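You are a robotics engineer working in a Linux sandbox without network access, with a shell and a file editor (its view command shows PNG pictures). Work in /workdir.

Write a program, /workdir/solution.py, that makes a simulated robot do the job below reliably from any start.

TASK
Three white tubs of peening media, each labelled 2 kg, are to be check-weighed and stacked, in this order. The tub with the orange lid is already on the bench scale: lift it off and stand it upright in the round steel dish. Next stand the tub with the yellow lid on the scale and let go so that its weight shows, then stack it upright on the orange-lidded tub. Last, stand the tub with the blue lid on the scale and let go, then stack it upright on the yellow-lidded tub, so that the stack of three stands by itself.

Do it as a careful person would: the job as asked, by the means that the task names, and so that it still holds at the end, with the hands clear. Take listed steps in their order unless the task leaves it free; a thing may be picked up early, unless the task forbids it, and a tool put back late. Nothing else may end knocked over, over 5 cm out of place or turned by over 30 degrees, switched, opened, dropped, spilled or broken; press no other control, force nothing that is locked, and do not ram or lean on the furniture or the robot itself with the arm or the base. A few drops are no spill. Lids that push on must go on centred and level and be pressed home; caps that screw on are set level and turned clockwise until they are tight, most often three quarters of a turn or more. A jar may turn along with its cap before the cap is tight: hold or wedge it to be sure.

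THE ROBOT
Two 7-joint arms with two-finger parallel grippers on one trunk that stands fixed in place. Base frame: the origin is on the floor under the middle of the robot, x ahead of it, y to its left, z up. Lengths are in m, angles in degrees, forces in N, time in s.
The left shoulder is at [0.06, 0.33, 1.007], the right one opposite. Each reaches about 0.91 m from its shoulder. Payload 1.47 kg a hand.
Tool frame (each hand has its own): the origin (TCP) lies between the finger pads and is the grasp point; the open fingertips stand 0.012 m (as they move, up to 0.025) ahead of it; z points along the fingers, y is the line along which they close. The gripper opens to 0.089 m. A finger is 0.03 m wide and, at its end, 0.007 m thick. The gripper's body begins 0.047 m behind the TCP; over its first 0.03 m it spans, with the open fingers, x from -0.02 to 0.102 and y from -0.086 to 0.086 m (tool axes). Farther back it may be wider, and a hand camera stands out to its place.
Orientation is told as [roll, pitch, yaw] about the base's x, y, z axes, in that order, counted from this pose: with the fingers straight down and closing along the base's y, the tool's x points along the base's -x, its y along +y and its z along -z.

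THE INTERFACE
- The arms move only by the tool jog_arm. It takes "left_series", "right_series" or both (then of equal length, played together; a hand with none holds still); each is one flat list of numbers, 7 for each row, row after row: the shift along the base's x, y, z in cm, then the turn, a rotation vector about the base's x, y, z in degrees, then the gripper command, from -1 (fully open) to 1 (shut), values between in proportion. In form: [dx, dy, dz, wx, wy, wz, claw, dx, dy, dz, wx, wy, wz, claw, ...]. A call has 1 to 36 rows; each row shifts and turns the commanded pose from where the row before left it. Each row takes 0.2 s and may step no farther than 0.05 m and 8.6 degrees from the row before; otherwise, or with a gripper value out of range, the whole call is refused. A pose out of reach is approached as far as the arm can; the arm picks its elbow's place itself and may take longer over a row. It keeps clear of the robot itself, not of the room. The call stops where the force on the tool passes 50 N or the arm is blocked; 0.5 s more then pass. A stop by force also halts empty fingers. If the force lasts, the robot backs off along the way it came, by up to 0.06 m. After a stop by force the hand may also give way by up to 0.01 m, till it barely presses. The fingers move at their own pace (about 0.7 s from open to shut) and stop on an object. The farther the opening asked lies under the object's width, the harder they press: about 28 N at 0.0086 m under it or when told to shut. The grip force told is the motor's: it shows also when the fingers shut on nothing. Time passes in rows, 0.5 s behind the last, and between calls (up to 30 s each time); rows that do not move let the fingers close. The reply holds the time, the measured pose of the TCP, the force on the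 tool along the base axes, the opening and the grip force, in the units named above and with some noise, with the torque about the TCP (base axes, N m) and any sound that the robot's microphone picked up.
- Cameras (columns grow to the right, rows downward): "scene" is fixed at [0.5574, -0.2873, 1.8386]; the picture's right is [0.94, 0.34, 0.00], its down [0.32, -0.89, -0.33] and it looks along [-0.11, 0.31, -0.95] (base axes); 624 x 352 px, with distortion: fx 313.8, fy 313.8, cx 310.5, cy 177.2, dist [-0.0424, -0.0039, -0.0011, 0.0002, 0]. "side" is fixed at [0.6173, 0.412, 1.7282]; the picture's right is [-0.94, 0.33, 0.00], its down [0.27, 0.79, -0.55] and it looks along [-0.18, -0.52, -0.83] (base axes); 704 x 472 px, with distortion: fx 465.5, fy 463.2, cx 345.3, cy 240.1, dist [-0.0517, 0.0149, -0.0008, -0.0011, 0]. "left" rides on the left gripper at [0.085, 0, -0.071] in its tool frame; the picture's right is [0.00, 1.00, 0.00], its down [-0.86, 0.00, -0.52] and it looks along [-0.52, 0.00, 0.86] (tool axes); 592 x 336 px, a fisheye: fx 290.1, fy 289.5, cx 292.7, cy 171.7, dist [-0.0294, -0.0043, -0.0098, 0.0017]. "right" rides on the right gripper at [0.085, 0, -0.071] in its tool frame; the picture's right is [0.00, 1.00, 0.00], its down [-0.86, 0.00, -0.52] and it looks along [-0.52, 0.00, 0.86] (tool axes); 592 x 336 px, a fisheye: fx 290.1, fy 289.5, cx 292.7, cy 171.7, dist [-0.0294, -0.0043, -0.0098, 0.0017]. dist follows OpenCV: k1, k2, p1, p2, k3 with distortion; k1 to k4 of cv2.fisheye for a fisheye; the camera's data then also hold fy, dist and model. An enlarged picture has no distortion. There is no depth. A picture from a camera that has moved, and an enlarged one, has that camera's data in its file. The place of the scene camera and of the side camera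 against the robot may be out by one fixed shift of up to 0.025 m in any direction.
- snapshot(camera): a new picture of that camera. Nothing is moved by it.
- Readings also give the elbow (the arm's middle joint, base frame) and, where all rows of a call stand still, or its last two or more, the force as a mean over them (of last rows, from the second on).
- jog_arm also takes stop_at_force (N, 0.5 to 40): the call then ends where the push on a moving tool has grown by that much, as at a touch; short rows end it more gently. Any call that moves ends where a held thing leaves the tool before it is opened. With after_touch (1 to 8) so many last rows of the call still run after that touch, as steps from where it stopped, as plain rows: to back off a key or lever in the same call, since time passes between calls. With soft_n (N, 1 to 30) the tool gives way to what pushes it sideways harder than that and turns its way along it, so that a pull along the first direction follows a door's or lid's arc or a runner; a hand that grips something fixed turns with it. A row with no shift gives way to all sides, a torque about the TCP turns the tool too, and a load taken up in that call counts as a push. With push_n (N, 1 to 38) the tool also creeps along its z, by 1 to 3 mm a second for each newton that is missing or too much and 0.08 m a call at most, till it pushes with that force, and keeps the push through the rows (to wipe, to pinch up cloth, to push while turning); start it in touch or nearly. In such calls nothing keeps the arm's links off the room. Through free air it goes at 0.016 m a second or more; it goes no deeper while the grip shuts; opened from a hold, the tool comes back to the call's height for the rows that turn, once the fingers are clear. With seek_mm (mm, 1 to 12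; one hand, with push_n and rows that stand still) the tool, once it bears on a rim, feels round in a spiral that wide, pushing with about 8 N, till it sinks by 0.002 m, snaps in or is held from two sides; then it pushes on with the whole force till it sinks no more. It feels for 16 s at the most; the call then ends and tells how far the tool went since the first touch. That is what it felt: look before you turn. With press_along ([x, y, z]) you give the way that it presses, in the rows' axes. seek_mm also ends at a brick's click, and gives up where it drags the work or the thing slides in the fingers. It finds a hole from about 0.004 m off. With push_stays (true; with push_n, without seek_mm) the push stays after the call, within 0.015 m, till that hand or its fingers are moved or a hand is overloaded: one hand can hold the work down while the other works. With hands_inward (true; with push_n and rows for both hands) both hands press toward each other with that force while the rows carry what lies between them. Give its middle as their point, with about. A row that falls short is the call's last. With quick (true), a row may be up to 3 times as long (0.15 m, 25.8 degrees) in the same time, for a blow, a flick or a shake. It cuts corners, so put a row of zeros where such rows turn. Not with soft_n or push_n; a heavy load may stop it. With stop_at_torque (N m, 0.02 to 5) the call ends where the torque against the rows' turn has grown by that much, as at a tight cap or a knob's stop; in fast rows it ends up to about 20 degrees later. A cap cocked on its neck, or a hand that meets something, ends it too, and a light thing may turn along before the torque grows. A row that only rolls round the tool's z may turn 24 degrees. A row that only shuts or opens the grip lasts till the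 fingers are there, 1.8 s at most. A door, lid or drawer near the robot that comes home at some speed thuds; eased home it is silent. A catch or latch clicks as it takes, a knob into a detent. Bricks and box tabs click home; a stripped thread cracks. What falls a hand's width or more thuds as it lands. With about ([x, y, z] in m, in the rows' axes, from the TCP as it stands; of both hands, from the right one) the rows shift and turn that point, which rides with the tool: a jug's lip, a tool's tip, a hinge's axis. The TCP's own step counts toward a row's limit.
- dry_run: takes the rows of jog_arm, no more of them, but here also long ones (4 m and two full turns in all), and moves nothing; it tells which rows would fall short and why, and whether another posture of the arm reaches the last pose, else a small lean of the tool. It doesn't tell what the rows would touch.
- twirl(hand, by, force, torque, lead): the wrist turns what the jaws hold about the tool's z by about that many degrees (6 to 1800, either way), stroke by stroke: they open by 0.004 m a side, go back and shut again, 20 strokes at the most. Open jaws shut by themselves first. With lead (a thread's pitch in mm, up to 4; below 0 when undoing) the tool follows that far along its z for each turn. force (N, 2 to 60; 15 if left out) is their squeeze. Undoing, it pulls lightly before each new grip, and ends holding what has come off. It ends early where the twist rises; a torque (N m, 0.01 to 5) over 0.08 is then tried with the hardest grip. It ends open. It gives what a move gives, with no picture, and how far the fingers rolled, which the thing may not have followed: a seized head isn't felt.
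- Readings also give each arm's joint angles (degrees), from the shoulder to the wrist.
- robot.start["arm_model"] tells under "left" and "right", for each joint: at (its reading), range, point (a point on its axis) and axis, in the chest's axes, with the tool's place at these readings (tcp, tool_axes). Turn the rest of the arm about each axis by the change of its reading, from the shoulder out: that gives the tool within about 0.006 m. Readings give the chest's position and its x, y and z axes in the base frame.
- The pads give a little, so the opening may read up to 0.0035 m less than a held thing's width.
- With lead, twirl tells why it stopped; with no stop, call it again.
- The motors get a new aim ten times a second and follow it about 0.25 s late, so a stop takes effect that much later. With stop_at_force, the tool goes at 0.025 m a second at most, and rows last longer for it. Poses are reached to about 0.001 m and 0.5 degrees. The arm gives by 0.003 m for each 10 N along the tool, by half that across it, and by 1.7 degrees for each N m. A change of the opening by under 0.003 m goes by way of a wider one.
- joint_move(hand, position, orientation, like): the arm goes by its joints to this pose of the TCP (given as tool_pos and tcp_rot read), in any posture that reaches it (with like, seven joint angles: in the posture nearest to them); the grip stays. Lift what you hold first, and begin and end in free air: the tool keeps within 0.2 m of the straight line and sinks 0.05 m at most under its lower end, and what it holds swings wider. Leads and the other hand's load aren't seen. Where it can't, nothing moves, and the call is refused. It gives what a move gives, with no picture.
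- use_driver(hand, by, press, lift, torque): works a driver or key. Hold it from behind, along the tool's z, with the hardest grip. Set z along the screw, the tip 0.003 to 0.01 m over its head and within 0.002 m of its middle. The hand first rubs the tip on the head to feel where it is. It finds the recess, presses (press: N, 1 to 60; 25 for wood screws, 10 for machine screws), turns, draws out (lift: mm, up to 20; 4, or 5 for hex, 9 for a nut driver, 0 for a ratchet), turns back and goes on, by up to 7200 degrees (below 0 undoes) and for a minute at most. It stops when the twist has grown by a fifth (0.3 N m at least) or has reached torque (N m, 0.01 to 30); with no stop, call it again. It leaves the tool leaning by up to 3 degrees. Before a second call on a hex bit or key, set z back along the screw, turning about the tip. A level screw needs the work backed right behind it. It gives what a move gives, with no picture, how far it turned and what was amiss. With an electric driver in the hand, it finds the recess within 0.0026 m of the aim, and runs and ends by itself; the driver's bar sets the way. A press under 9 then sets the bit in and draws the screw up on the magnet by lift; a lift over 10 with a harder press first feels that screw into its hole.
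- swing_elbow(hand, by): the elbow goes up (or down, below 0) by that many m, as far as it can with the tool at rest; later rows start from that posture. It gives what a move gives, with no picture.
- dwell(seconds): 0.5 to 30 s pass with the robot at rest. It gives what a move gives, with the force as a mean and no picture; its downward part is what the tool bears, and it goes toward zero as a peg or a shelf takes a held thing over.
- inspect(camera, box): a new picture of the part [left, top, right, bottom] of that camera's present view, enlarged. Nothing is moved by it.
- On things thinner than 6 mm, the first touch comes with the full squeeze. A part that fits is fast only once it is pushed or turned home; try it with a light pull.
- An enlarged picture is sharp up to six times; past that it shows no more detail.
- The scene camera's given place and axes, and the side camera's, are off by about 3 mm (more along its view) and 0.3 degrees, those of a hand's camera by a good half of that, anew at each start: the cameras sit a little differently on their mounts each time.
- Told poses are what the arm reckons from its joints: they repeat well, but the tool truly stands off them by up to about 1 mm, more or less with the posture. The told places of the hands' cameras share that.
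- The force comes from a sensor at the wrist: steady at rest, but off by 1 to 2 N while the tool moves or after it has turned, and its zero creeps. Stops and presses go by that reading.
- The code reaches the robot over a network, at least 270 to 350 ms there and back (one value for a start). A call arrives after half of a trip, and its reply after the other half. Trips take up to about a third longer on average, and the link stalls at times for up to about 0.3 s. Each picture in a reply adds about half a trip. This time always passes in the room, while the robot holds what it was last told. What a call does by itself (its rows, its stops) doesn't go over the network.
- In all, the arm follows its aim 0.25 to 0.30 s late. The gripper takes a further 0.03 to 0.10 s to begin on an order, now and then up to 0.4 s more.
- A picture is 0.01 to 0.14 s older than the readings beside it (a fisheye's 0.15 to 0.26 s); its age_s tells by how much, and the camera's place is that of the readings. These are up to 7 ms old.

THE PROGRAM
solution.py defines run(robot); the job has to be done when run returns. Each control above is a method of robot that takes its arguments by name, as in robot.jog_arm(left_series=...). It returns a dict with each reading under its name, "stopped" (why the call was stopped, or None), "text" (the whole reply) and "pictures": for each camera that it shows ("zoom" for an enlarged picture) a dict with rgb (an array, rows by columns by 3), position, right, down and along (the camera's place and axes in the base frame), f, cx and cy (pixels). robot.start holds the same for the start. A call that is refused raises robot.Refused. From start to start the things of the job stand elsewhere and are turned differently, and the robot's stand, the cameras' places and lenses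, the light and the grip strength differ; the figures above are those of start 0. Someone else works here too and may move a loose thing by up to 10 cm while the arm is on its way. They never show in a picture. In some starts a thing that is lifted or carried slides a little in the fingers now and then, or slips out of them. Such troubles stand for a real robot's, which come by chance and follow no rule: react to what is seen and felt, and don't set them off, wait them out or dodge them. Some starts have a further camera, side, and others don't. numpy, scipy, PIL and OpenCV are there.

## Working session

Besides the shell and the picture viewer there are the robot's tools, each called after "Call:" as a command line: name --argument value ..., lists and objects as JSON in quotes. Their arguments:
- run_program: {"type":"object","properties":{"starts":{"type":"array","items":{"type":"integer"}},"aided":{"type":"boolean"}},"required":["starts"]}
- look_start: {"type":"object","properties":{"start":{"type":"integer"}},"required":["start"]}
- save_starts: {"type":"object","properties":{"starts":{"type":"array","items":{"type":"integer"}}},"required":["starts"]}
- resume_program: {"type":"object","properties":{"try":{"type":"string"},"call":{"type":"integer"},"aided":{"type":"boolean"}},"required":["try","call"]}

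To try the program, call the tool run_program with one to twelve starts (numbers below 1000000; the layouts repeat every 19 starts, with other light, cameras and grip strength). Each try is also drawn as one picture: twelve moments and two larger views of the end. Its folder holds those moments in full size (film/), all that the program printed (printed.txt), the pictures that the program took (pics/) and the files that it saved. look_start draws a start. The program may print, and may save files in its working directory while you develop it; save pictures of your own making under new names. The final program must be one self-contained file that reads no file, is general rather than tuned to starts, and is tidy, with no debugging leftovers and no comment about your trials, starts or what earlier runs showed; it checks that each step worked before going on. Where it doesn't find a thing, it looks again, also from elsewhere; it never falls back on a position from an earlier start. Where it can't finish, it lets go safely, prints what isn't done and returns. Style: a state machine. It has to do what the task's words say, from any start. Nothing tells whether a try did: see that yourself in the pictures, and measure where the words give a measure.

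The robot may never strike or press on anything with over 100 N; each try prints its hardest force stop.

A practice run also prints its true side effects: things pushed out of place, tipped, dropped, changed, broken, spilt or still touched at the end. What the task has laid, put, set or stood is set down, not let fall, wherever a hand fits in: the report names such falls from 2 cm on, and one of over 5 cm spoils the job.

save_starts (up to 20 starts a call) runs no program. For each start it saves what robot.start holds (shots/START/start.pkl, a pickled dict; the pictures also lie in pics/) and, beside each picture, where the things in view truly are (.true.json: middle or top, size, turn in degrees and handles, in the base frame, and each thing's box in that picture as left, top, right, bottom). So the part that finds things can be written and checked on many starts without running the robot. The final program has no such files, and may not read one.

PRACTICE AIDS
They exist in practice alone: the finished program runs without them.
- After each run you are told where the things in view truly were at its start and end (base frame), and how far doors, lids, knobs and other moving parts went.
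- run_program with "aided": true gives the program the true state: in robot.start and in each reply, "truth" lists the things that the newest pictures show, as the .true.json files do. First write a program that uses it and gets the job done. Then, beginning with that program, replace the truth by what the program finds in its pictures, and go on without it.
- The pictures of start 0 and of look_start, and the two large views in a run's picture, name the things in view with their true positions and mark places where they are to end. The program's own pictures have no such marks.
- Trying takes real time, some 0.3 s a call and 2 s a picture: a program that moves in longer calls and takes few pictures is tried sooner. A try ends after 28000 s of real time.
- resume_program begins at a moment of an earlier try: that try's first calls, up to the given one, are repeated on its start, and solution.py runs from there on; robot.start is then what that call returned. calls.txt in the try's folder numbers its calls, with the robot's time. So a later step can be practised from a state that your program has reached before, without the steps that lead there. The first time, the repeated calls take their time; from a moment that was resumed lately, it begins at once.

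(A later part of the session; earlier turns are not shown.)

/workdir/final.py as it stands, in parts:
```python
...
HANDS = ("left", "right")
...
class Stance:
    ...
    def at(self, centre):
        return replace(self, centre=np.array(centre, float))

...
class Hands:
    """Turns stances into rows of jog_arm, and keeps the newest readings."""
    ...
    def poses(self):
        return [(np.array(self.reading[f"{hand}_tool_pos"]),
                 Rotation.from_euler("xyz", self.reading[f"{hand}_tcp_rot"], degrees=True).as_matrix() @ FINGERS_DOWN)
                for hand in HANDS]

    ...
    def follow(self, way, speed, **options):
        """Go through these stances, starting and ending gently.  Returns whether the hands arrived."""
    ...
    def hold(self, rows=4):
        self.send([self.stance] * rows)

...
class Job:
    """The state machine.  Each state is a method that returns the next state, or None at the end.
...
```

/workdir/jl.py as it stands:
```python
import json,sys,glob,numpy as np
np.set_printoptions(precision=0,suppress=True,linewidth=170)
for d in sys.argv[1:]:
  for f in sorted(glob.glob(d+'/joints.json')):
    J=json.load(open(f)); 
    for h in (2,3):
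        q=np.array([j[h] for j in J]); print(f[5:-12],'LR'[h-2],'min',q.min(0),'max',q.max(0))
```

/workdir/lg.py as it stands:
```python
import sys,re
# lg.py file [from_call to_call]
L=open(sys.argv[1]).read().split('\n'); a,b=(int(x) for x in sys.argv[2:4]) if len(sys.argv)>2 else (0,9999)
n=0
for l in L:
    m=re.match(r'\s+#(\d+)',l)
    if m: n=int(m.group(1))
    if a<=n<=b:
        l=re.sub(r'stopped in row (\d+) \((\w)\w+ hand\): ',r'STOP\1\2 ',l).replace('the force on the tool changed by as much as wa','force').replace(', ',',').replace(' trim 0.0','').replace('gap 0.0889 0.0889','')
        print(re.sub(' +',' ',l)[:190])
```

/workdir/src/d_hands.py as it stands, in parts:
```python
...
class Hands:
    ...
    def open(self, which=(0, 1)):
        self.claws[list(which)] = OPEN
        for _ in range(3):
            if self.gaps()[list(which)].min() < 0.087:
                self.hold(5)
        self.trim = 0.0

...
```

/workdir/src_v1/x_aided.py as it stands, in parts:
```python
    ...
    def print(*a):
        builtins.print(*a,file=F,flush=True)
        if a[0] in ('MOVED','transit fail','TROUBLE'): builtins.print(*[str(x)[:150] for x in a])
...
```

Call:
resume_program --try "runs/018_start2" --call 22 --aided true

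```text
start 2: the program ran to its end; ended at 729 s after 266 calls; force stops 0; side effects: none; picture: runs/021_start2/film.png
truly, at the start (base frame, m): coarse steel shot tub middle [0.53, -0.12, 0.928], turned -90.0 degrees; steel parts dish middle [0.55, 0.06, 0.871], turned -90.0 degrees; fine steel shot tub middle [0.55, 0.2, 0.91], turned -90.0 degrees; bench scale middle [0.53, -0.12, 0.859], turned -90.0 degrees; ceramic bead tub middle [0.54, -0.28, 0.91], turned -90.0 degrees; bench scale tare button middle [0.444, -0.175, 0.869], slid to -0.0 (shut 0.0, open 0.002)
truly, at the end (base frame, m): coarse steel shot tub middle [0.537, 0.062, 0.924], turned -114.0 degrees; steel parts dish middle [0.539, 0.062, 0.871], turned -79.0 degrees; fine steel shot tub middle [0.538, 0.062, 1.044], turned -39.0 degrees; bench scale middle [0.53, -0.12, 0.859], turned -90.0 degrees; ceramic bead tub middle [0.54, 0.058, 1.164], turned -100.0 degrees; bench scale tare button middle [0.444, -0.175, 0.869], slid to -0.0 (shut 0.0, open 0.002)
truly, parts that move: bench scale tare button slides from 0 (shut) to 2 (open) mm: -0 at the start, -0 to -0 on the way, -0 at the end; stop button slides from 0 (shut) to 4 (open) mm: -0 at the start, -0 to -0 on the way, -0 at the end; main switch turns from 0 (shut) to 90 (open) degrees: 90 at the start, 90 to 90 on the way, 90 at the end; start button slides from 0 (shut) to 4 (open) mm: -0 at the start, -0 to -0 on the way, -0 at the end
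Done: the tubs are weighed and stand stacked in the dish.
tries [2, 1, 1, 1, 3, 1] {'search': 0, 'turn_back': 1} t 727.8
```

```bash
cd /workdir && python3 sm.py runs/021_start2; python3 jl.py runs/021_start2; python3 lg.py runs/021_start2/log.txt 0 40 | grep -v "^ #.*F\[\[.*\]\] *$" | cut -c1-150; echo ...; python3 lg.py runs/021_start2/log.txt 160 266 | grep -n "blue yellow\|true\|MOVED\|STOP" | cut -c1-170 | head -60
```

```text
runs/021_start2/log.txt
  o>s gap 77/76>76/76 load 10.5 lat 2 tilt 1 !! MOVED dish [538, 40, 964] [539, 62, 892] tilt 0
  o>d gap 78/76>78/75 load 12.4 lat 4 tilt 2
  y>s gap 77/76>71/75 load 18.0 lat 15 tilt 1
  y>o gap 78/75>77/62 load 12.3 lat 9 tilt 0
  b>s gap 78/76>78/76 load 12.2 lat 3 tilt 1
  b>y gap 78/76>0/0 load 11.7 lat 2 tilt 1 #199LOST
  b>y gap 78/76>77/67 load 13.4 lat 9 tilt 4 turn_back #222F #223F
  b>y gap 77/76>71/76 load 13.9 lat 8 tilt 3
021_start2 L min [-162.  -48.  -23.   63.  -41.   -7. -144.] max [ 50.  72. 175. 146.  93. 127.  37.]
021_start2 R min [   0.  -40.  -61.   50.    7.   20. -149.] max [ 76.  44.  15. 140.  73. 127. -15.]
begin None None done 0
 sees orange [545,-71,989] err [1,-1,1]
 sees yellow [550,200,982] err [0,0,12]
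 sees blue [540,-280,982] err [0,0,12]
 sees dish [550,58,890] err [12,19,-74]
 sees scale [532,-122,866] err [2,-2,-2]
next_step None None done 0
approach orange scale done 0
 sees orange [543,-71,989] err [-1,-1,1]
grip orange scale done 0 [ 60. -120.] [50. 40.] 5
 #9 t=70.2 tcp[544,-71,976] F[[-0.1,-0.0,0.1],[0.3,-0.4,1.9]] gap 0.0768 0.076 true [544,-70,988] tilt 0 
lift orange scale done 0
 !! MOVED dish [538,40,964] [539,62,892] tilt 0
 #10 t=72.8 tcp[544,-71,982] F[[-0.6,1.7,-9.7],[0.6,-2.0,-9.6]] gap 0.0764 0.076 true [545,-69,995] tilt 1 
carry orange scale done 0
 #11 t=76.3 tcp[531,-136,992] F[[-2.1,0.6,-9.6],[2.4,-0.9,-10.5]] gap 0.0764 0.076 true [532,-135,1005] tilt 1 
lower orange scale done 0
 #14 t=80.0 tcp[531,-136,992] F[[-1.8,1.5,-10.2],[1.8,-1.8,-9.9]] gap 0.0764 0.076 true [532,-135,1005] tilt 1 
 #15 t=82.6 tcp[530,-136,977] F[[-1.7,0.1,-7.9],[2.5,-0.3,-9.1]] gap 0.0764 0.076 true [531,-135,989] tilt 1 
 #16 t=84.8 tcp[530,-136,976] F[[-1.2,1.0,-3.0],[2.8,0.3,-4.8]] gap 0.0764 0.076 true [531,-135,988] tilt 0 
 #17 t=86.9 tcp[530,-136,976] F[[-0.8,0.2,2.0],[2.8,0.8,-1.2]] gap 0.0764 0.076 true [531,-135,988] tilt 0 
release orange scale done 0
 sees orange [530,-136,990] err [-1,-1,2]
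verify orange scale done 0
 sees orange [530,-136,989] err [-1,-1,1]
next_step orange scale done 0
check_goal orange dish done 0
 sees dish [539,60,892] err [0,-2,0]
approach orange dish done 0
 #28 t=119.6 tcp[381,0,1256] F[[-0.4,0.3,0.4],[0.4,-0.2,0.0]] ['left hand out of reach,approached as far as the arm can: row 1']
 #29 t=121.0 tcp[381,0,1256] F[[-0.0,0.2,-0.1],[0.3,-0.2,0.5]] ['right hand out of reach,approached as far as the arm can: row 1']
 sees orange [532,-136,988] err [1,-1,0]
grip orange dish done 0 [150. -50.] [45. 45.] 7
 #37 t=138.9 tcp[528,-141,974] F[[0.2,-0.2,0.1],[-0.6,-0.2,2.4]] gap 0.0779 0.0756 true [531,-135,988] tilt 0 
lift orange dish done 0
 #38 t=141.6 tcp[528,-140,982] F[[1.8,-0.8,-12.4],[-2.0,0.9,-7.8]] gap 0.0779 0.0756 true [531,-134,995] tilt 0 
carry orange dish done 0
 #39 t=145.1 tcp[528,-74,1015] F[[3.0,-1.7,-12.4],[-3.1,2.1,-7.8]] gap 0.0775 0.0752 true [530,-67,1030] tilt 2 
carry orange dish done 0
...
3: #164 t=473.6 tcp[539,-284,955] F[[-0.2,-1.7,0.5],[-1.3,-1.5,0.2]] gap 0.0783 0.076 true [540,-280,970] tilt 0 
5: #165 t=476.4 tcp[540,-283,962] F[[-0.9,-0.6,-8.1],[0.7,0.6,-12.2]] gap 0.0783 0.076 true [542,-280,977] tilt 1 
7: #166 t=478.7 tcp[540,-283,992] F[[0.8,-2.1,-8.5],[-1.0,2.1,-11.7]] gap 0.0783 0.076 true [542,-280,1007] tilt 1 
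9: #169 t=484.3 tcp[529,-138,992] F[[1.5,-1.8,-9.2],[-1.4,1.8,-11.0]] gap 0.0783 0.076 true [530,-135,1007] tilt 1 
11: #172 t=487.9 tcp[529,-139,992] F[[2.0,-1.8,-9.5],[-1.9,1.8,-10.8]] gap 0.0783 0.076 true [530,-135,1008] tilt 1 
12: #173 t=490.6 tcp[529,-139,975] F[[1.9,-1.8,-9.3],[-2.0,2.2,-11.0]] gap 0.0783 0.0756 true [530,-136,990] tilt 1 
13: #174 t=492.7 tcp[529,-139,974] F[[2.4,-2.2,-6.5],[-1.4,2.1,-6.1]] gap 0.0783 0.0756 true [530,-136,989] tilt 1 
14: #175 t=494.8 tcp[529,-140,974] F[[1.7,-1.7,-1.8],[1.0,1.2,1.6]] gap 0.0779 0.0756 true [530,-136,988] tilt 0 
23:check_goal blue yellow done 4
28:approach blue yellow done 4
37:grip blue yellow done 4 [145. -45.] [50. 50.] 10
40: #197 t=559.4 tcp[529,-139,974] F[[-0.0,0.3,0.4],[-0.1,-0.3,0.0]] gap 0.0775 0.0756 true [530,-135,988] tilt 0 
41:lift blue yellow done 4
42: #198 t=562.1 tcp[529,-139,982] F[[-1.5,1.1,-8.7],[1.4,-1.1,-11.7]] gap 0.0775 0.0756 true [530,-136,997] tilt 1 
43:carry blue yellow done 4
44: #199 t=564.4 tcp[529,-139,1042] F[[0.7,0.6,0.5],[-0.3,-0.2,0.6]] gap 0.0 0.0 true [560,-182,988] tilt 0 STOP7r the held thing left the tool; the commanded 
45:release blue yellow done 4
49:verify blue yellow done 4
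51:next_step blue yellow done 4
52:check_goal blue yellow done 4
57:approach blue yellow done 4
64:grip blue yellow done 4 [125. -60.] [50. 50.] 11
67: #218 t=616.9 tcp[560,-185,974] F[[-0.2,-1.6,0.3],[0.1,-0.0,0.1]] gap 0.0775 0.076 true [560,-182,988] tilt 0 
68:lift blue yellow done 4
69: #219 t=619.6 tcp[560,-184,981] F[[-1.4,1.6,-9.5],[1.6,-1.7,-10.9]] gap 0.0775 0.0752 true [562,-184,999] tilt 4 
70:carry blue yellow done 4
71: #220 t=624.1 tcp[562,-186,1109] F[[-3.9,7.1,-13.4],[4.2,-7.2,-6.7]] gap 0.0771 0.0676 true [563,-180,1121] tilt 2 
72:turn_back blue yellow done 4
73:carry blue yellow done 4
74: #221 t=628.6 tcp[561,-185,994] F[[-5.0,7.2,-13.0],[5.4,-7.4,-7.2]] gap 0.0771 0.0676 true [560,-180,1006] tilt 3 
75:lower blue yellow done 4
76:put_back blue yellow done 4
77: #222 t=630.7 tcp[561,-185,979] F[[1.3,0.1,-7.7],[-0.3,-0.5,-11.5]] gap 0.0771 0.0673 true [560,-180,991] tilt 2 STOP6r the force on the tool changed by as much as 
78: #223 t=632.3 tcp[561,-186,978] F[[0.8,-0.5,-6.3],[-0.4,0.7,-9.7]] gap 0.0771 0.0673 true [559,-179,989] tilt 0 STOP4r the force on the tool changed by as much as 
79: #224 t=634.4 tcp[561,-186,978] F[[2.0,-1.1,-3.3],[-1.3,-0.8,-5.6]] gap 0.0771 0.0673 true [559,-179,988] tilt 0 
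80: #225 t=636.5 tcp[561,-186,978] F[[0.5,-0.8,1.2],[-0.4,-1.5,-1.8]] gap 0.0771 0.0669 true [559,-179,988] tilt 0 
81:release blue yellow done 4
85:verify blue yellow done 4
87:next_step blue yellow done 4
88:check_goal blue yellow done 4
93:approach blue yellow done 4
96:grip blue yellow done 4 [125. -60.] [50. 50.] 11
99: #240 t=673.8 tcp[559,-180,975] F[[-2.6,1.4,2.2],[1.8,0.5,3.6]] gap 0.0768 0.0764 true [560,-178,988] tilt 0 
100:lift blue yellow done 4
101: #241 t=676.6 tcp[559,-180,979] F[[-2.6,0.2,-8.5],[2.6,-0.2,-11.7]] gap 0.0768 0.0764 true [560,-179,993] tilt 0 
102:carry blue yellow done 4
103: #242 t=680.7 tcp[559,-180,1108] F[[-1.7,-0.9,-9.6],[1.9,1.2,-11.1]] gap 0.0768 0.0764 true [561,-179,1123] tilt 2 
104:carry blue yellow done 4
105: #243 t=685.4 tcp[554,-121,1226] F[[-3.8,2.2,-8.6],[4.2,-2.1,-11.8]] gap 0.0749 0.076 true [557,-123,1241] tilt 3 
106:carry blue yellow done 4
107: #244 t=688.1 tcp[550,-61,1226] F[[-3.9,3.5,-8.1],[4.2,-3.2,-12.4]] gap 0.0737 0.076 true [553,-64,1241] tilt 3 
108:carry blue yellow done 4
109: #247 t=692.7 tcp[540,59,1226] F[[-4.3,5.3,-6.6],[4.3,-5.2,-13.8]] gap 0.0711 0.076 true [544,54,1239] tilt 3 
110:lower blue yellow done 4
111: #250 t=696.2 tcp[536,65,1226] F[[-4.8,6.0,-6.4],[4.8,-5.9,-13.9]] gap 0.0711 0.076 trim 0.7 true [539,60,1239] tilt 3 
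112: #251 t=698.8 tcp[536,65,1215] F[[-4.5,5.3,-7.4],[4.5,-4.9,-12.7]] gap 0.0711 0.076 trim 0.7 true [539,60,1229] tilt 3 
113: #252 t=700.9 tcp[536,65,1215] F[[-5.1,5.6,-4.5],[5.2,-6.0,-9.9]] gap 0.0711 0.076 trim 0.7 true [539,60,1228] tilt 3 
114: #253 t=703.0 tcp[536,64,1215] F[[-4.8,4.1,-0.4],[5.2,-5.5,-7.3]] gap 0.0711 0.076 trim 0.7 true [539,60,1228] tilt 2 
115: #254 t=705.1 tcp[536,64,1214] F[[-4.6,3.4,0.6],[5.8,-6.3,-5.8]] gap 0.0711 0.076 trim 0.7 true [539,60,1226] tilt 1 
116: #255 t=707.2 tcp[536,64,1214] F[[-4.7,3.1,3.7],[6.0,-6.1,-4.6]] gap 0.0707 0.076 trim 0.7 true [539,60,1226] tilt 1 
```

```bash
cd /workdir && python3 - <<'E'
import json,numpy as np
J=json.load(open(f'/workdir/runs/021_start2/joints.json'))
for j in J:
    if j[1] in('search','check_goal','approach','finish','carry') and j[0]>20: print(j[0],j[1][:5],*(np.array(j[2]).round().astype(int)),'|',*np.array(j[3]).round().astype(int)[:4],'|',*(np.array(j[4])*100).round().astype(int))
E
grep -h "reach" runs/021_start2/log.txt | grep -v "row 1'" | cut -c1-260; python3 lg.py runs/021_start2/log.txt 60 135 | grep "true\|^grip" | cut -c1-130 | head -32
```

```text
23 check 7 -14 14 136 58 30 -78 | 36 44 -36 58 | 52 10 102
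26 appro -51 -24 96 122 26 13 3 | 25 38 -41 67 | 48 -11 103
27 appro 13 -32 -2 113 41 80 -68 | 43 -35 -19 115 | 38 11 126
28 appro 13 -32 -2 113 41 80 -68 | 43 -35 -19 115 | 38 11 126
29 appro 13 -32 -2 113 41 80 -68 | 34 -33 -14 114 | 38 11 126
30 appro -52 -21 97 123 20 12 6 | 21 36 -33 68 | 48 -11 103
39 carry -43 -9 85 131 16 6 -4 | 31 30 -32 79 | 51 -5 102
42 carry -1 -16 34 141 51 11 -47 | 37 38 -27 67 | 51 8 102
54 check -100 -6 138 118 80 29 -95 | 34 11 -36 99 | 51 -9 103
55 check -124 38 154 116 18 69 -51 | 37 -34 -16 114 | 38 11 126
56 check -153 32 170 114 35 77 -64 | 37 -34 -16 114 | 38 11 126
57 check -153 32 170 114 35 77 -64 | 20 -32 -6 113 | 38 11 126
58 check -104 -6 142 118 80 29 -96 | 18 10 -18 99 | 51 -9 103
61 appro -125 15 118 130 51 56 -107 | 36 36 -4 66 | 53 25 102
62 appro -133 36 159 115 24 71 -56 | 29 -32 -11 114 | 38 11 126
63 appro -144 33 165 114 30 74 -61 | 29 -32 -11 114 | 38 11 126
64 appro -144 33 165 114 30 74 -61 | 29 -32 -11 114 | 38 11 126
65 appro -123 17 117 130 50 54 -106 | 36 36 -4 66 | 53 25 102
68 appro -160 -46 127 69 68 127 -140 | 61 16 -16 103 | 58 24 101
69 appro -130 36 157 115 22 71 -55 | 58 -39 -27 115 | 38 11 126
70 appro -141 34 163 114 29 74 -60 | 58 -39 -27 115 | 38 11 126
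71 appro -141 34 163 114 29 74 -60 | 34 -33 -14 114 | 38 11 126
72 appro -162 -44 132 69 65 125 -139 | 39 16 8 104 | 58 24 101
81 carry -133 -15 116 113 53 102 -140 | 37 10 15 115 | 47 23 99
82 carry -126 24 140 146 52 50 -110 | 32 -10 6 133 | 41 10 99
83 carry -102 6 150 133 85 24 -107 | 20 -20 -13 139 | 40 -10 99
86 carry -104 -12 141 116 89 31 -102 | 19 10 -16 106 | 52 -10 99
100 check -146 -30 131 67 67 117 -112 | 29 -8 3 111 | 56 11 115
101 check -132 36 158 115 23 71 -55 | 33 -33 -13 114 | 38 11 126
102 check -143 34 164 114 30 74 -60 | 33 -33 -13 114 | 38 11 126
103 check -143 34 164 114 30 74 -60 | 33 -33 -13 114 | 38 11 126
104 check -146 -30 132 67 67 117 -112 | 31 -8 1 111 | 56 11 115
107 appro -129 -37 138 75 72 93 -110 | 26 -19 -16 137 | 55 -9 103
108 appro -124 38 154 115 18 69 -51 | 30 -32 -12 114 | 38 11 126
109 appro -153 32 170 114 35 77 -64 | 30 -32 -12 114 | 38 11 126
110 appro -155 32 171 114 36 77 -64 | 30 -32 -12 114 | 38 11 126
111 appro -134 -35 147 75 68 90 -109 | 26 -19 -16 137 | 55 -9 103
120 carry -136 -35 147 63 67 95 -98 | 25 -20 -14 126 | 54 -10 111
121 carry -139 -29 146 71 64 98 -104 | 27 -16 -8 123 | 55 -3 111
124 carry -146 -25 140 77 60 107 -115 | 32 -4 2 113 | 56 10 111
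137 check -99 -3 143 124 -30 11 37 | 21 40 -35 61 | 49 -10 103
138 check -77 45 158 121 -41 62 36 | 37 -19 -28 97 | 27 -3 126
139 check -64 72 142 113 -40 80 -7 | 23 -32 -7 113 | 38 11 126
140 check -148 33 167 114 32 75 -62 | 23 -32 -7 113 | 38 11 126
141 check -148 33 167 114 32 75 -62 | 23 -32 -7 113 | 38 11 126
142 check -110 39 175 123 -15 52 17 | 39 -20 -29 97 | 27 -3 126
143 check -89 -3 133 124 -27 10 35 | 22 41 -38 60 | 49 -11 103
146 appro -108 -25 158 98 6 14 6 | 10 42 -42 62 | 50 -24 102
147 appro -105 46 145 116 3 67 -39 | 37 -34 -16 114 | 38 11 126
148 appro -138 34 161 114 27 73 -59 | 37 -34 -16 114 | 38 11 126
149 appro -138 34 161 114 27 73 -58 | 18 -32 -5 113 | 38 11 126
150 appro -100 -26 149 98 17 15 -2 | 1 37 -25 63 | 50 -24 102
153 appro -94 -30 143 97 16 14 6 | 0 42 -24 58 | 50 -25 101
154 appro -94 52 142 116 -8 67 -31 | 20 -32 -6 113 | 38 11 126
155 appro -136 35 160 115 26 72 -58 | 20 -32 -6 113 | 38 11 126
156 appro -136 35 160 115 26 72 -58 | 20 -32 -6 113 | 38 11 126
157 appro -97 -29 146 97 9 14 11 | 0 42 -25 57 | 50 -25 101
166 carry -101 -34 149 92 13 14 8 | 5 37 -27 68 | 52 -26 99
169 carry -84 -14 129 123 5 4 11 | 18 35 -23 72 | 50 -12 99
181 check 38 -14 -23 100 38 66 -64 | 23 20 -11 58 | 52 11 126
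184 appro -56 -11 101 128 -6 0 21 | 12 42 -22 58 | 49 -11 103
185 appro 27 -46 21 126 22 50 -10 | 24 -17 -20 98 | 28 -3 126
186 appro 50 -36 -22 115 22 70 -55 | 10 -31 0 113 | 38 11 126
187 appro 39 -34 -16 115 29 73 -60 | 10 -31 0 113 | 38 11 126
188 appro 39 -34 -16 115 29 73 -60 | 10 -31 0 113 | 38 11 126
189 appro 17 -48 26 125 32 53 -17 | 26 -17 -21 98 | 28 -3 126
190 appro -55 -14 101 128 13 1 5 | 14 43 -27 57 | 49 -11 103
199 carry -74 -10 120 124 11 1 0 | 17 35 -26 67 | 50 -12 104
204 check 0 -9 6 95 48 76 -73 | 32 21 -25 58 | 53 11 126
207 appro -86 -20 128 109 73 20 -66 | 17 41 -43 66 | 53 -14 103
208 appro 16 -31 -3 113 40 80 -68 | 31 -33 -12 114 | 38 11 126
209 appro 16 -31 -3 113 40 80 -68 | 31 -33 -12 114 | 38 11 126
210 appro 16 -31 -3 113 40 80 -68 | 31 -33 -12 114 | 38 11 126
211 appro 4 16 42 116 -2 3 -13 | 21 43 -50 66 | 53 -14 103
220 carry -17 30 68 96 -2 30 -36 | 37 24 -61 85 | 55 -15 111
221 carry 11 22 35 114 -7 0 -9 | 27 42 -52 74 | 54 -15 99
230 check 9 -9 -2 95 47 76 -72 | 37 23 -34 56 | 52 11 126
233 appro -1 16 48 117 -1 2 -14 | 23 44 -53 66 | 53 -14 103
242 carry -12 20 61 102 4 21 -28 | 30 32 -58 73 | 55 -15 111
243 carry -31 17 75 88 16 47 -45 | 38 24 -61 67 | 55 -9 123
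244 carry -62 11 96 94 27 52 -55 | 47 22 -61 70 | 54 -3 123
247 carry -90 27 119 103 15 56 -55 | 56 25 -58 67 | 53 10 123
260 finis -107 45 142 106 6 79 -48 | 76 -25 -42 97 | 38 17 129
261 finis -109 43 147 116 7 67 -42 | 61 -40 -29 116 | 38 11 126
262 finis -137 34 161 114 26 72 -58 | 61 -40 -29 116 | 38 11 126
263 finis -137 34 161 114 26 72 -58 | 42 -35 -18 115 | 38 11 126
264 finis -131 34 150 105 24 84 -62 | 50 -18 -26 96 | 38 17 129
grip yellow scale done 1 [ 60. -125.] [55. 35.] 13
 #79 t=250.2 tcp[549,199,958] F[[-3.0,0.9,1.8],[0.2,-0.1,-0.1]] gap 0.0768 0.076 true [550,199,970] tilt 0 
 #80 t=252.8 tcp[549,199,963] F[[1.7,4.2,-9.8],[-1.9,-4.1,-10.5]] gap 0.0745 0.0756 true [551,198,974] tilt 1 
 #81 t=256.9 tcp[454,198,990] F[[1.3,5.8,-9.1],[-1.6,-5.7,-11.5]] gap 0.0745 0.0756 true [455,198,1001] tilt 1 
 #82 t=262.3 tcp[405,64,990] F[[-2.7,11.3,-4.5],[2.2,-10.8,-16.1]] gap 0.0711 0.0752 true [406,61,998] tilt 1 
 #83 t=267.4 tcp[405,-136,992] F[[-5.2,13.6,-2.6],[4.5,-13.0,-18.0]] gap 0.0711 0.0752 trim 1.2 true [407,-138,999] tilt 0 
 #86 t=273.0 tcp[530,-137,991] F[[-5.6,9.1,-5.8],[4.8,-8.4,-15.1]] gap 0.0711 0.0752 trim 2.7 true [532,-139,999] tilt 0 
 #89 t=276.8 tcp[526,-132,991] F[[-5.9,8.7,-6.0],[5.4,-8.3,-14.7]] gap 0.0711 0.0752 trim 3.0 true [529,-134,999] tilt 0 
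 #90 t=279.1 tcp[526,-132,981] F[[-5.8,8.4,-6.1],[5.3,-8.4,-14.4]] gap 0.0711 0.0752 trim 3.0 true [529,-134,989] tilt 0 
 #91 t=281.2 tcp[526,-132,981] F[[-6.1,9.0,-3.5],[5.7,-8.2,-12.1]] gap 0.0711 0.0752 trim 3.0 true [529,-134,988] tilt 0 
 #92 t=283.4 tcp[527,-132,981] F[[-7.3,9.7,-1.0],[5.5,-8.1,-9.0]] gap 0.0711 0.0752 trim 3.0 true [529,-134,988] tilt 0 
 #93 t=285.5 tcp[527,-132,980] F[[-6.3,9.0,1.0],[4.1,-8.2,-5.8]] gap 0.0711 0.0752 trim 3.0 true [529,-134,988] tilt 0 
 #94 t=287.7 tcp[527,-132,980] F[[-6.6,9.1,2.3],[3.3,-8.5,-2.5]] gap 0.0711 0.0752 trim 3.0 true [529,-134,988] tilt 0 
grip yellow orange done 2 [ 65. -120.] [50. 40.] 8
 #118 t=348.3 tcp[527,-134,974] F[[-0.1,0.2,0.0],[-1.0,-1.5,0.2]] gap 0.0775 0.0752 true [529,-133,988] tilt 0 
 #119 t=351.0 tcp[527,-133,982] F[[-0.4,1.5,-11.9],[0.5,-1.7,-8.3]] gap 0.0775 0.0752 true [529,-132,996] tilt 0 
 #120 t=354.5 tcp[529,-133,1109] F[[-1.3,-0.7,-11.4],[1.7,0.6,-9.0]] gap 0.0775 0.0752 true [531,-132,1123] tilt 0 
 #121 t=357.4 tcp[533,-67,1109] F[[3.4,6.5,-11.4],[-3.4,-7.0,-8.7]] gap 0.0771 0.0631 true [537,-62,1123] tilt 0 
 #124 t=362.2 tcp[538,64,1108] F[[5.4,7.0,-12.1],[-5.4,-7.2,-8.2]] gap 0.0771 0.0627 true [543,68,1123] tilt 0 
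 #127 t=365.5 tcp[533,57,1108] F[[5.4,7.4,-12.2],[-5.4,-7.5,-8.2]] gap 0.0771 0.0627 true [538,62,1123] tilt 0 
 #128 t=368.2 tcp[533,57,1091] F[[4.9,7.0,-12.3],[-5.0,-7.6,-7.8]] gap 0.0771 0.0627 true [538,62,1106] tilt 0 
 #129 t=370.4 tcp[533,57,1090] F[[5.3,6.9,-10.7],[-4.9,-7.3,-7.4]] gap 0.0771 0.0627 true [537,62,1104] tilt 0 
 #130 t=372.4 tcp[533,57,1090] F[[5.3,6.6,-6.5],[-5.1,-7.6,-5.0]] gap 0.0771 0.0623 true [537,62,1104] tilt 0 
 #131 t=374.6 tcp[533,57,1090] F[[4.4,6.9,-4.7],[-5.4,-7.9,-3.2]] gap 0.0771 0.0623 true [538,62,1104] tilt 0 
 #132 t=377.2 tcp[533,57,1090] F[[6.4,6.3,-1.7],[-6.5,-8.1,-1.3]] gap 0.0771 0.0619 true [538,62,1104] tilt 0 
```

```bash
cd /workdir && cat > t5.py <<'E'


def run(robot):
    def J(tag,r): print(tag,*np.round(r['left_joint angles']).astype(int),'|',*np.round(r['right_joint angles']).astype(int),r['left_tool_pos'],'t',r['clock'],r['stopped'] or '',[l[:200] for l in r['text'].split('\n') if not l.startswith(('left_','right_','left j','right j','clock','chest','truth')) and 'row 1' not in l])
    U=Job.REST.at([.52,0,1.3])
    h=Hands(robot,U); J('start',robot.start)
    h.hold(); J('there',h.reading)
    for hand in HANDS:
        h.reading=robot.swing_elbow(hand=hand,by=0.3); J('swing',h.reading)
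        try:
            h.reading=robot.joint_move(hand=hand,position=h.reading[hand+'_tool_pos'],orientation=h.reading[hand+'_tcp_rot'],like=[30,0,-15,95,45,90,-85]); J('jm',h.reading)
        except robot.Refused as e: print('refused',e)
    h.aim=h.poses(); h.hold(); J('hold',h.reading)
    print(h.follow([Job.REST],.15)); J('rest',h.reading)
E
cat final.py t5.py > solution.py
```

```text
(no output)
```

Call:
resume_program --try "runs/021_start2" --call 104 --aided true

```text
start 2: the program ran to its end; ended at 273 s after 7 calls; force stops 0; side effects: none; picture: runs/022_start2/film.png
truly, at the start (base frame, m): coarse steel shot tub middle [0.53, -0.12, 0.928], turned -90.0 degrees; steel parts dish middle [0.55, 0.06, 0.871], turned -90.0 degrees; fine steel shot tub middle [0.55, 0.2, 0.91], turned -90.0 degrees; bench scale middle [0.53, -0.12, 0.859], turned -90.0 degrees; ceramic bead tub middle [0.54, -0.28, 0.91], turned -90.0 degrees; bench scale tare button middle [0.444, -0.175, 0.869], slid to -0.0 (shut 0.0, open 0.002)
truly, at the end (base frame, m): coarse steel shot tub middle [0.539, -0.105, 0.928], turned -99.0 degrees; steel parts dish middle [0.539, 0.062, 0.871], turned -79.0 degrees; fine steel shot tub middle [0.55, 0.2, 0.91], turned -90.0 degrees; bench scale middle [0.53, -0.12, 0.859], turned -90.0 degrees; ceramic bead tub middle [0.54, -0.28, 0.91], turned -90.0 degrees; bench scale tare button middle [0.444, -0.175, 0.869], slid to -0.0 (shut 0.0, open 0.002)
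truly, parts that move: bench scale tare button slides from 0 (shut) to 2 (open) mm: -0 at the start, -0 to -0 on the way, -0 at the end
start -23 -20 19 138 64 80 -119 | 38 -6 4 122 36 41 -65 [0.4189, 0.148, 1.0333] t 259.4  []
there -23 -8 27 86 47 88 -73 | 26 -8 -17 87 40 84 -69 [0.4998, 0.1111, 1.2865] t 262.9  []
swing -23 -8 27 86 47 88 -73 | 26 -8 -17 87 40 84 -69 [0.4998, 0.1111, 1.2865] t 264.1  []
jm 15 -7 -7 86 42 85 -70 | 26 -8 -17 87 40 84 -69 [0.4999, 0.1114, 1.2864] t 266.0  []
swing 15 -7 -7 86 42 85 -70 | 26 -8 -17 87 40 84 -69 [0.4997, 0.1112, 1.2867] t 267.2  []
jm 15 -7 -7 86 42 85 -70 | 17 -7 -8 87 41 85 -70 [0.4998, 0.1112, 1.2867] t 268.6  []
hold 15 -7 -7 86 42 85 -70 | 17 -7 -8 87 41 85 -70 [0.5006, 0.1108, 1.2856] t 270.3  []
True
rest 15 -31 -3 113 40 80 -68 | 17 -32 -4 113 39 80 -68 [0.3803, 0.1114, 1.255] t 273.1  []
```

Call:
resume_program --try "runs/018_start18" --call 87 --aided true

```text
start 18: the program ran to its end; ended at 206 s after 7 calls; force stops 0; side effects: none; picture: runs/023_start18/film.png
truly, at the start (base frame, m): coarse steel shot tub middle [0.58, -0.07, 0.928], turned -90.0 degrees; steel parts dish middle [0.6, 0.11, 0.871], turned -90.0 degrees; fine steel shot tub middle [0.6, 0.25, 0.91], turned -90.0 degrees; bench scale middle [0.58, -0.07, 0.859], turned -90.0 degrees; ceramic bead tub middle [0.59, -0.23, 0.91], turned -90.0 degrees; bench scale tare button middle [0.494, -0.125, 0.869], slid to -0.0 (shut 0.0, open 0.002)
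truly, at the end (base frame, m): coarse steel shot tub middle [0.6, 0.108, 0.924], turned -80.0 degrees; steel parts dish middle [0.6, 0.11, 0.871], turned -90.0 degrees; fine steel shot tub middle [0.584, -0.099, 0.928], turned -87.0 degrees; bench scale middle [0.58, -0.07, 0.859], turned -90.0 degrees; ceramic bead tub middle [0.59, -0.23, 0.91], turned -90.0 degrees; bench scale tare button middle [0.494, -0.125, 0.869], slid to -0.0 (shut 0.0, open 0.002)
truly, parts that move: bench scale tare button slides from 0 (shut) to 2 (open) mm: -0 at the start, -0 to -0 on the way, -0 at the end
start 14 14 -19 84 54 89 -98 | 166 -37 -117 68 -1 68 -54 [0.6029, 0.1586, 1.1498] t 192.4  []
there 21 -7 -12 87 41 84 -70 | 84 -19 -59 88 21 76 -58 [0.5006, 0.1107, 1.2855] t 195.3  []
swing 21 -7 -12 87 41 84 -70 | 84 -19 -59 88 21 76 -58 [0.5007, 0.1107, 1.2855] t 196.5  []
jm 21 -7 -12 87 41 84 -70 | 84 -19 -59 88 21 76 -58 [0.5007, 0.1107, 1.2854] t 197.8  []
swing 21 -7 -12 87 41 84 -70 | 74 -14 -54 88 27 78 -62 [0.5007, 0.1107, 1.2855] t 199.2  []
jm 21 -7 -12 87 41 84 -70 | 17 -7 -9 86 41 85 -70 [0.5006, 0.1107, 1.2855] t 201.3  []
hold 21 -7 -12 87 41 84 -70 | 17 -7 -9 86 41 85 -70 [0.5007, 0.1107, 1.2854] t 203.0  []
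True
rest 16 -31 -3 113 40 80 -68 | 17 -31 -4 113 39 80 -68 [0.3805, 0.1116, 1.256] t 206.0  []
```

```bash
cd /workdir && ls && cat mk.sh && wc -l src/*.py && cat src/a_head.py src/d_hands.py
```

```text
data.py
e1.py
e2.py
e3.py
e4.py
e5.py
e6.py
e7.py
e8.py
ed.py
final.py
jl.py
lg.py
lib.py
mk.sh
mos.py
p1.py
p10.py
p11.py
p12.py
p13.py
p2.py
p3.py
p4.py
p5.py
p6.py
p7.py
p8.py
p9.py
pics
runs
shots
sl.py
sm.py
solution.py
src
src_v1
start0
t1.py
t2.py
t3.py
t4.py
t5.py
t6.py
#!/bin/bash
cd /workdir
cat src/a_head.py src/b_see.py src/b_shape.py src/c_plan.py src/d_hands.py src/e_job.py > final.py
if [ "$1" = dev ]; then cat final.py src/z_dev.py > solution.py; else cp final.py solution.py; fi
python3 -c "import ast;ast.parse(open('solution.py').read())" && wc -l solution.py
   43 src/a_head.py
  117 src/b_see.py
   61 src/b_shape.py
  265 src/c_plan.py
  152 src/d_hands.py
  408 src/e_job.py
   64 src/x_aided.py
   13 src/y_awk.py
   10 src/y_pin.py
   55 src/z_dev.py
 1188 total
"""Check-weigh three 2 kg tubs and stack them in the steel dish.

A tub is heavier than one hand's payload and its body is wider than the gripper opens, so both
hands pinch its lid side by side and share the weight.  The program is a state machine (see Job).
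Lengths are in m, angles in degrees and forces in N; places are in the base frame.
"""
from dataclasses import dataclass, field, replace
from itertools import product

import cv2
import numpy as np
from scipy.optimize import least_squares
from scipy.spatial.transform import Rotation

HANDS = ("left", "right")
UP = np.array([0.0, 0.0, 1.0])
FINGERS_DOWN = np.diag([-1.0, 1.0, -1.0])
OPEN, SHUT = -1.0, 1.0

TUB_HEIGHT = 0.120
TUB_RADIUS = 0.048
TUB_WEIGHT = 20.3
LID_RADIUS = 0.0404
LID_BAND = 0.020
DISH_RADIUS = 0.074
DISH_HEIGHT = 0.042
DISH_FLOOR = 0.014
SCALE_HEIGHT = 0.018
PAYLOAD = 14.4


def unit(azimuth):
    a = np.radians(azimuth)
    return np.array([np.cos(a), np.sin(a), 0.0])


def apart(a, b):
    """Horizontal distance between two places."""
    return float(np.hypot(a[0] - b[0], a[1] - b[1]))


def at_height(place, z):
    return np.array([place[0], place[1], z])


# ---------------------------------------------------------------------------------------------
# Moving: both hands together, along a line of stances
# ---------------------------------------------------------------------------------------------

class Hands:
    """Turns stances into rows of jog_arm, and keeps the newest readings."""

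    ROW_TIME = 0.2
    MOST_ROWS = 36

    def __init__(self, robot, stance):
        self.robot = robot
        self.reading = robot.start
        self.claws = np.full(2, OPEN)
        self.stance = stance           # the stance last commanded
        self.aim = self.poses()        # the poses from which the next rows count
        self.trim = 0.0                # the left hand is held this much higher, the right one lower
        self.zero = np.zeros((2, 3))   # what the force sensors read with no load

    def poses(self):
        return [(np.array(self.reading[f"{hand}_tool_pos"]),
                 Rotation.from_euler("xyz", self.reading[f"{hand}_tcp_rot"], degrees=True).as_matrix() @ FINGERS_DOWN)
                for hand in HANDS]

    def offsets(self, stance):
        """How far each hand is measured to be from its place in a stance."""
        return np.array([pose[0] - stance.pose(i)[0] for i, pose in enumerate(self.poses())])

    def centre(self):
        """Where the centre of the stance is measured to be."""
        return self.stance.centre + self.offsets(self.stance).mean(axis=0)

    def forces(self):
        return np.array([self.reading.get(f"{hand}_mean force", self.reading[f"{hand}_contact_force"])
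                         for hand in HANDS]) - self.zero

    def loads(self):
        """The weight that each hand bears."""
        return -self.forces()[:, 2]

    def gaps(self):
        return np.array([self.reading[f"{hand}_finger_gap"] for hand in HANDS])

    def gripping(self):
        """Which of the hands are shut on a lid."""
        return (self.claws == SHUT) & (self.gaps() > 0.055)

    def slipping(self):
        """Whether a hand has slid far toward the lid's edge, where the lid is narrower."""
        return self.gaps().min() < 0.069

    def wound_up(self):
        """Whether a shoulder is twisting toward its limit, as it may once the hand has been near the body."""
        return any(abs(turn) > 100 or (lean < 10 and abs(twist) > 55)
                   for turn, lean, twist, *_ in (self.reading[f"{hand}_joint angles"] for hand in HANDS))

    def tare(self):
        self.zero = self.forces() + self.zero

    def targets(self, stance):
        return [(stance.pose(i)[0] + sign * self.trim * UP, stance.pose(i)[1]) for i, sign in enumerate((1, -1))]

    def rows(self, before, after):
        """The rows of both hands from one pair of poses to the next."""
        steps = np.array([[100 * (q - p), Rotation.from_matrix(s @ r.T).as_rotvec(degrees=True)]
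                          for (p, r), (q, s) in zip(before, after)])
        count = 1 + int(np.max(np.linalg.norm(steps, axis=2) / [3.5, 8.0]))
        return [np.column_stack([steps.reshape(2, 6) / count, self.claws])] * count

    def send(self, stances, **options):
        """Go through these stances, a row for each.  Returns whether the hands got to the last."""
        line = [self.aim] + [self.targets(stance) for stance in stances]
        rows = np.array([row for pair in zip(line, line[1:]) for row in self.rows(*pair)])
        for first in range(0, len(rows), self.MOST_ROWS):
            left, right = rows[first:first + self.MOST_ROWS].transpose(1, 0, 2).reshape(2, -1).tolist()
            self.reading = self.robot.jog_arm(left_series=left, right_series=right, **options)
            if self.reading["stopped"]:
                break
        miss = max(np.linalg.norm(pose[0] - target[0]) for pose, target in zip(self.poses(), line[-1]))
        if self.reading["stopped"] or miss > 0.015:
            self.note_stop([self.stance, *stances])
            return False
        unloaded = np.all(self.claws == OPEN) and np.abs(self.forces()).max() < 4
        self.stance, self.aim = stances[-1], self.poses() if unloaded and miss > 0.0015 else line[-1]
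        return True

    def note_stop(self, way):
        """Work out where on this way the hands were left: a touch leaves their aim on its line."""
        self.stance = min(in_steps(way, 0.001), key=lambda stance: np.sum(self.offsets(stance) ** 2))
        if "row's line" in (self.reading["stopped"] or ""):
            self.aim = self.targets(self.stance)
        else:
            self.stance, self.aim = self.stance.at(self.centre()), self.poses()

    def follow(self, way, speed, **options):
        """Go through these stances, starting and ending gently.  Returns whether the hands arrived."""
        way = [self.stance, *way]
        marks = np.cumsum([0.0] + [a.distance(b) + 1e-9 for a, b in zip(way, way[1:])])
        calls = int(np.ceil(marks[-1] / (speed * self.ROW_TIME * (self.MOST_ROWS - 7))))
        for start, end in zip(np.arange(calls) * marks[-1] / calls, np.arange(1, calls + 1) * marks[-1] / calls):
            count = 2 + int(np.ceil((end - start) / (speed * self.ROW_TIME)))
            pace = np.minimum(np.minimum(np.arange(1, count + 1), np.arange(count, 0, -1)), 3)
            stances = []
            for mark in start + (end - start) * np.cumsum(pace) / pace.sum():
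                k = min(np.searchsorted(marks, mark, side="right") - 1, len(way) - 2)
                stances.append(way[k].toward(way[k + 1], (mark - marks[k]) / (marks[k + 1] - marks[k])))
            if not self.send(stances + stances[-1:] * 3, **options):
                return False
        return True

    def hold(self, rows=4):
        self.send([self.stance] * rows)

    def wait(self, seconds):
        self.reading = self.robot.dwell(seconds=seconds)

    def raise_elbows(self):
        for hand in HANDS:
            self.reading = self.robot.swing_elbow(hand=hand, by=0.3)

    def shut(self, which=(0, 1)):
        self.tare()
        self.claws[list(which)] = SHUT
        self.hold(6)

    def open(self, which=(0, 1)):
        self.claws[list(which)] = OPEN
        for _ in range(3):
            if self.gaps()[list(which)].min() < 0.087:
                self.hold(5)
        self.trim = 0.0

    def share_load(self):
        """Have the hand that bears too much held a little lower from now on.  Returns whether one does."""
        left, right = self.loads()
        uneven = not self.slipping() and self.gripping().all() and max(left, right) > 0.88 * PAYLOAD
        if uneven:
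            self.trim = np.clip(self.trim - 0.0001 * (left - right), -0.003, 0.003)
        return uneven

    def withdraw_empty(self):
        """Take away a hand that has lost the lid while the other still holds it.  Returns whether there is one."""
        empty = (self.claws == SHUT) & ~self.gripping()
        if not (empty.any() and self.gripping().any()):
            return False
        i = int(np.argmax(empty))
        self.open([i])
        away = self.stance.hover().pose(i)[0] - self.stance.pose(i)[0]
        self.follow([replace(self.stance, aside=np.outer(empty, away))], 0.08)
        return True
```

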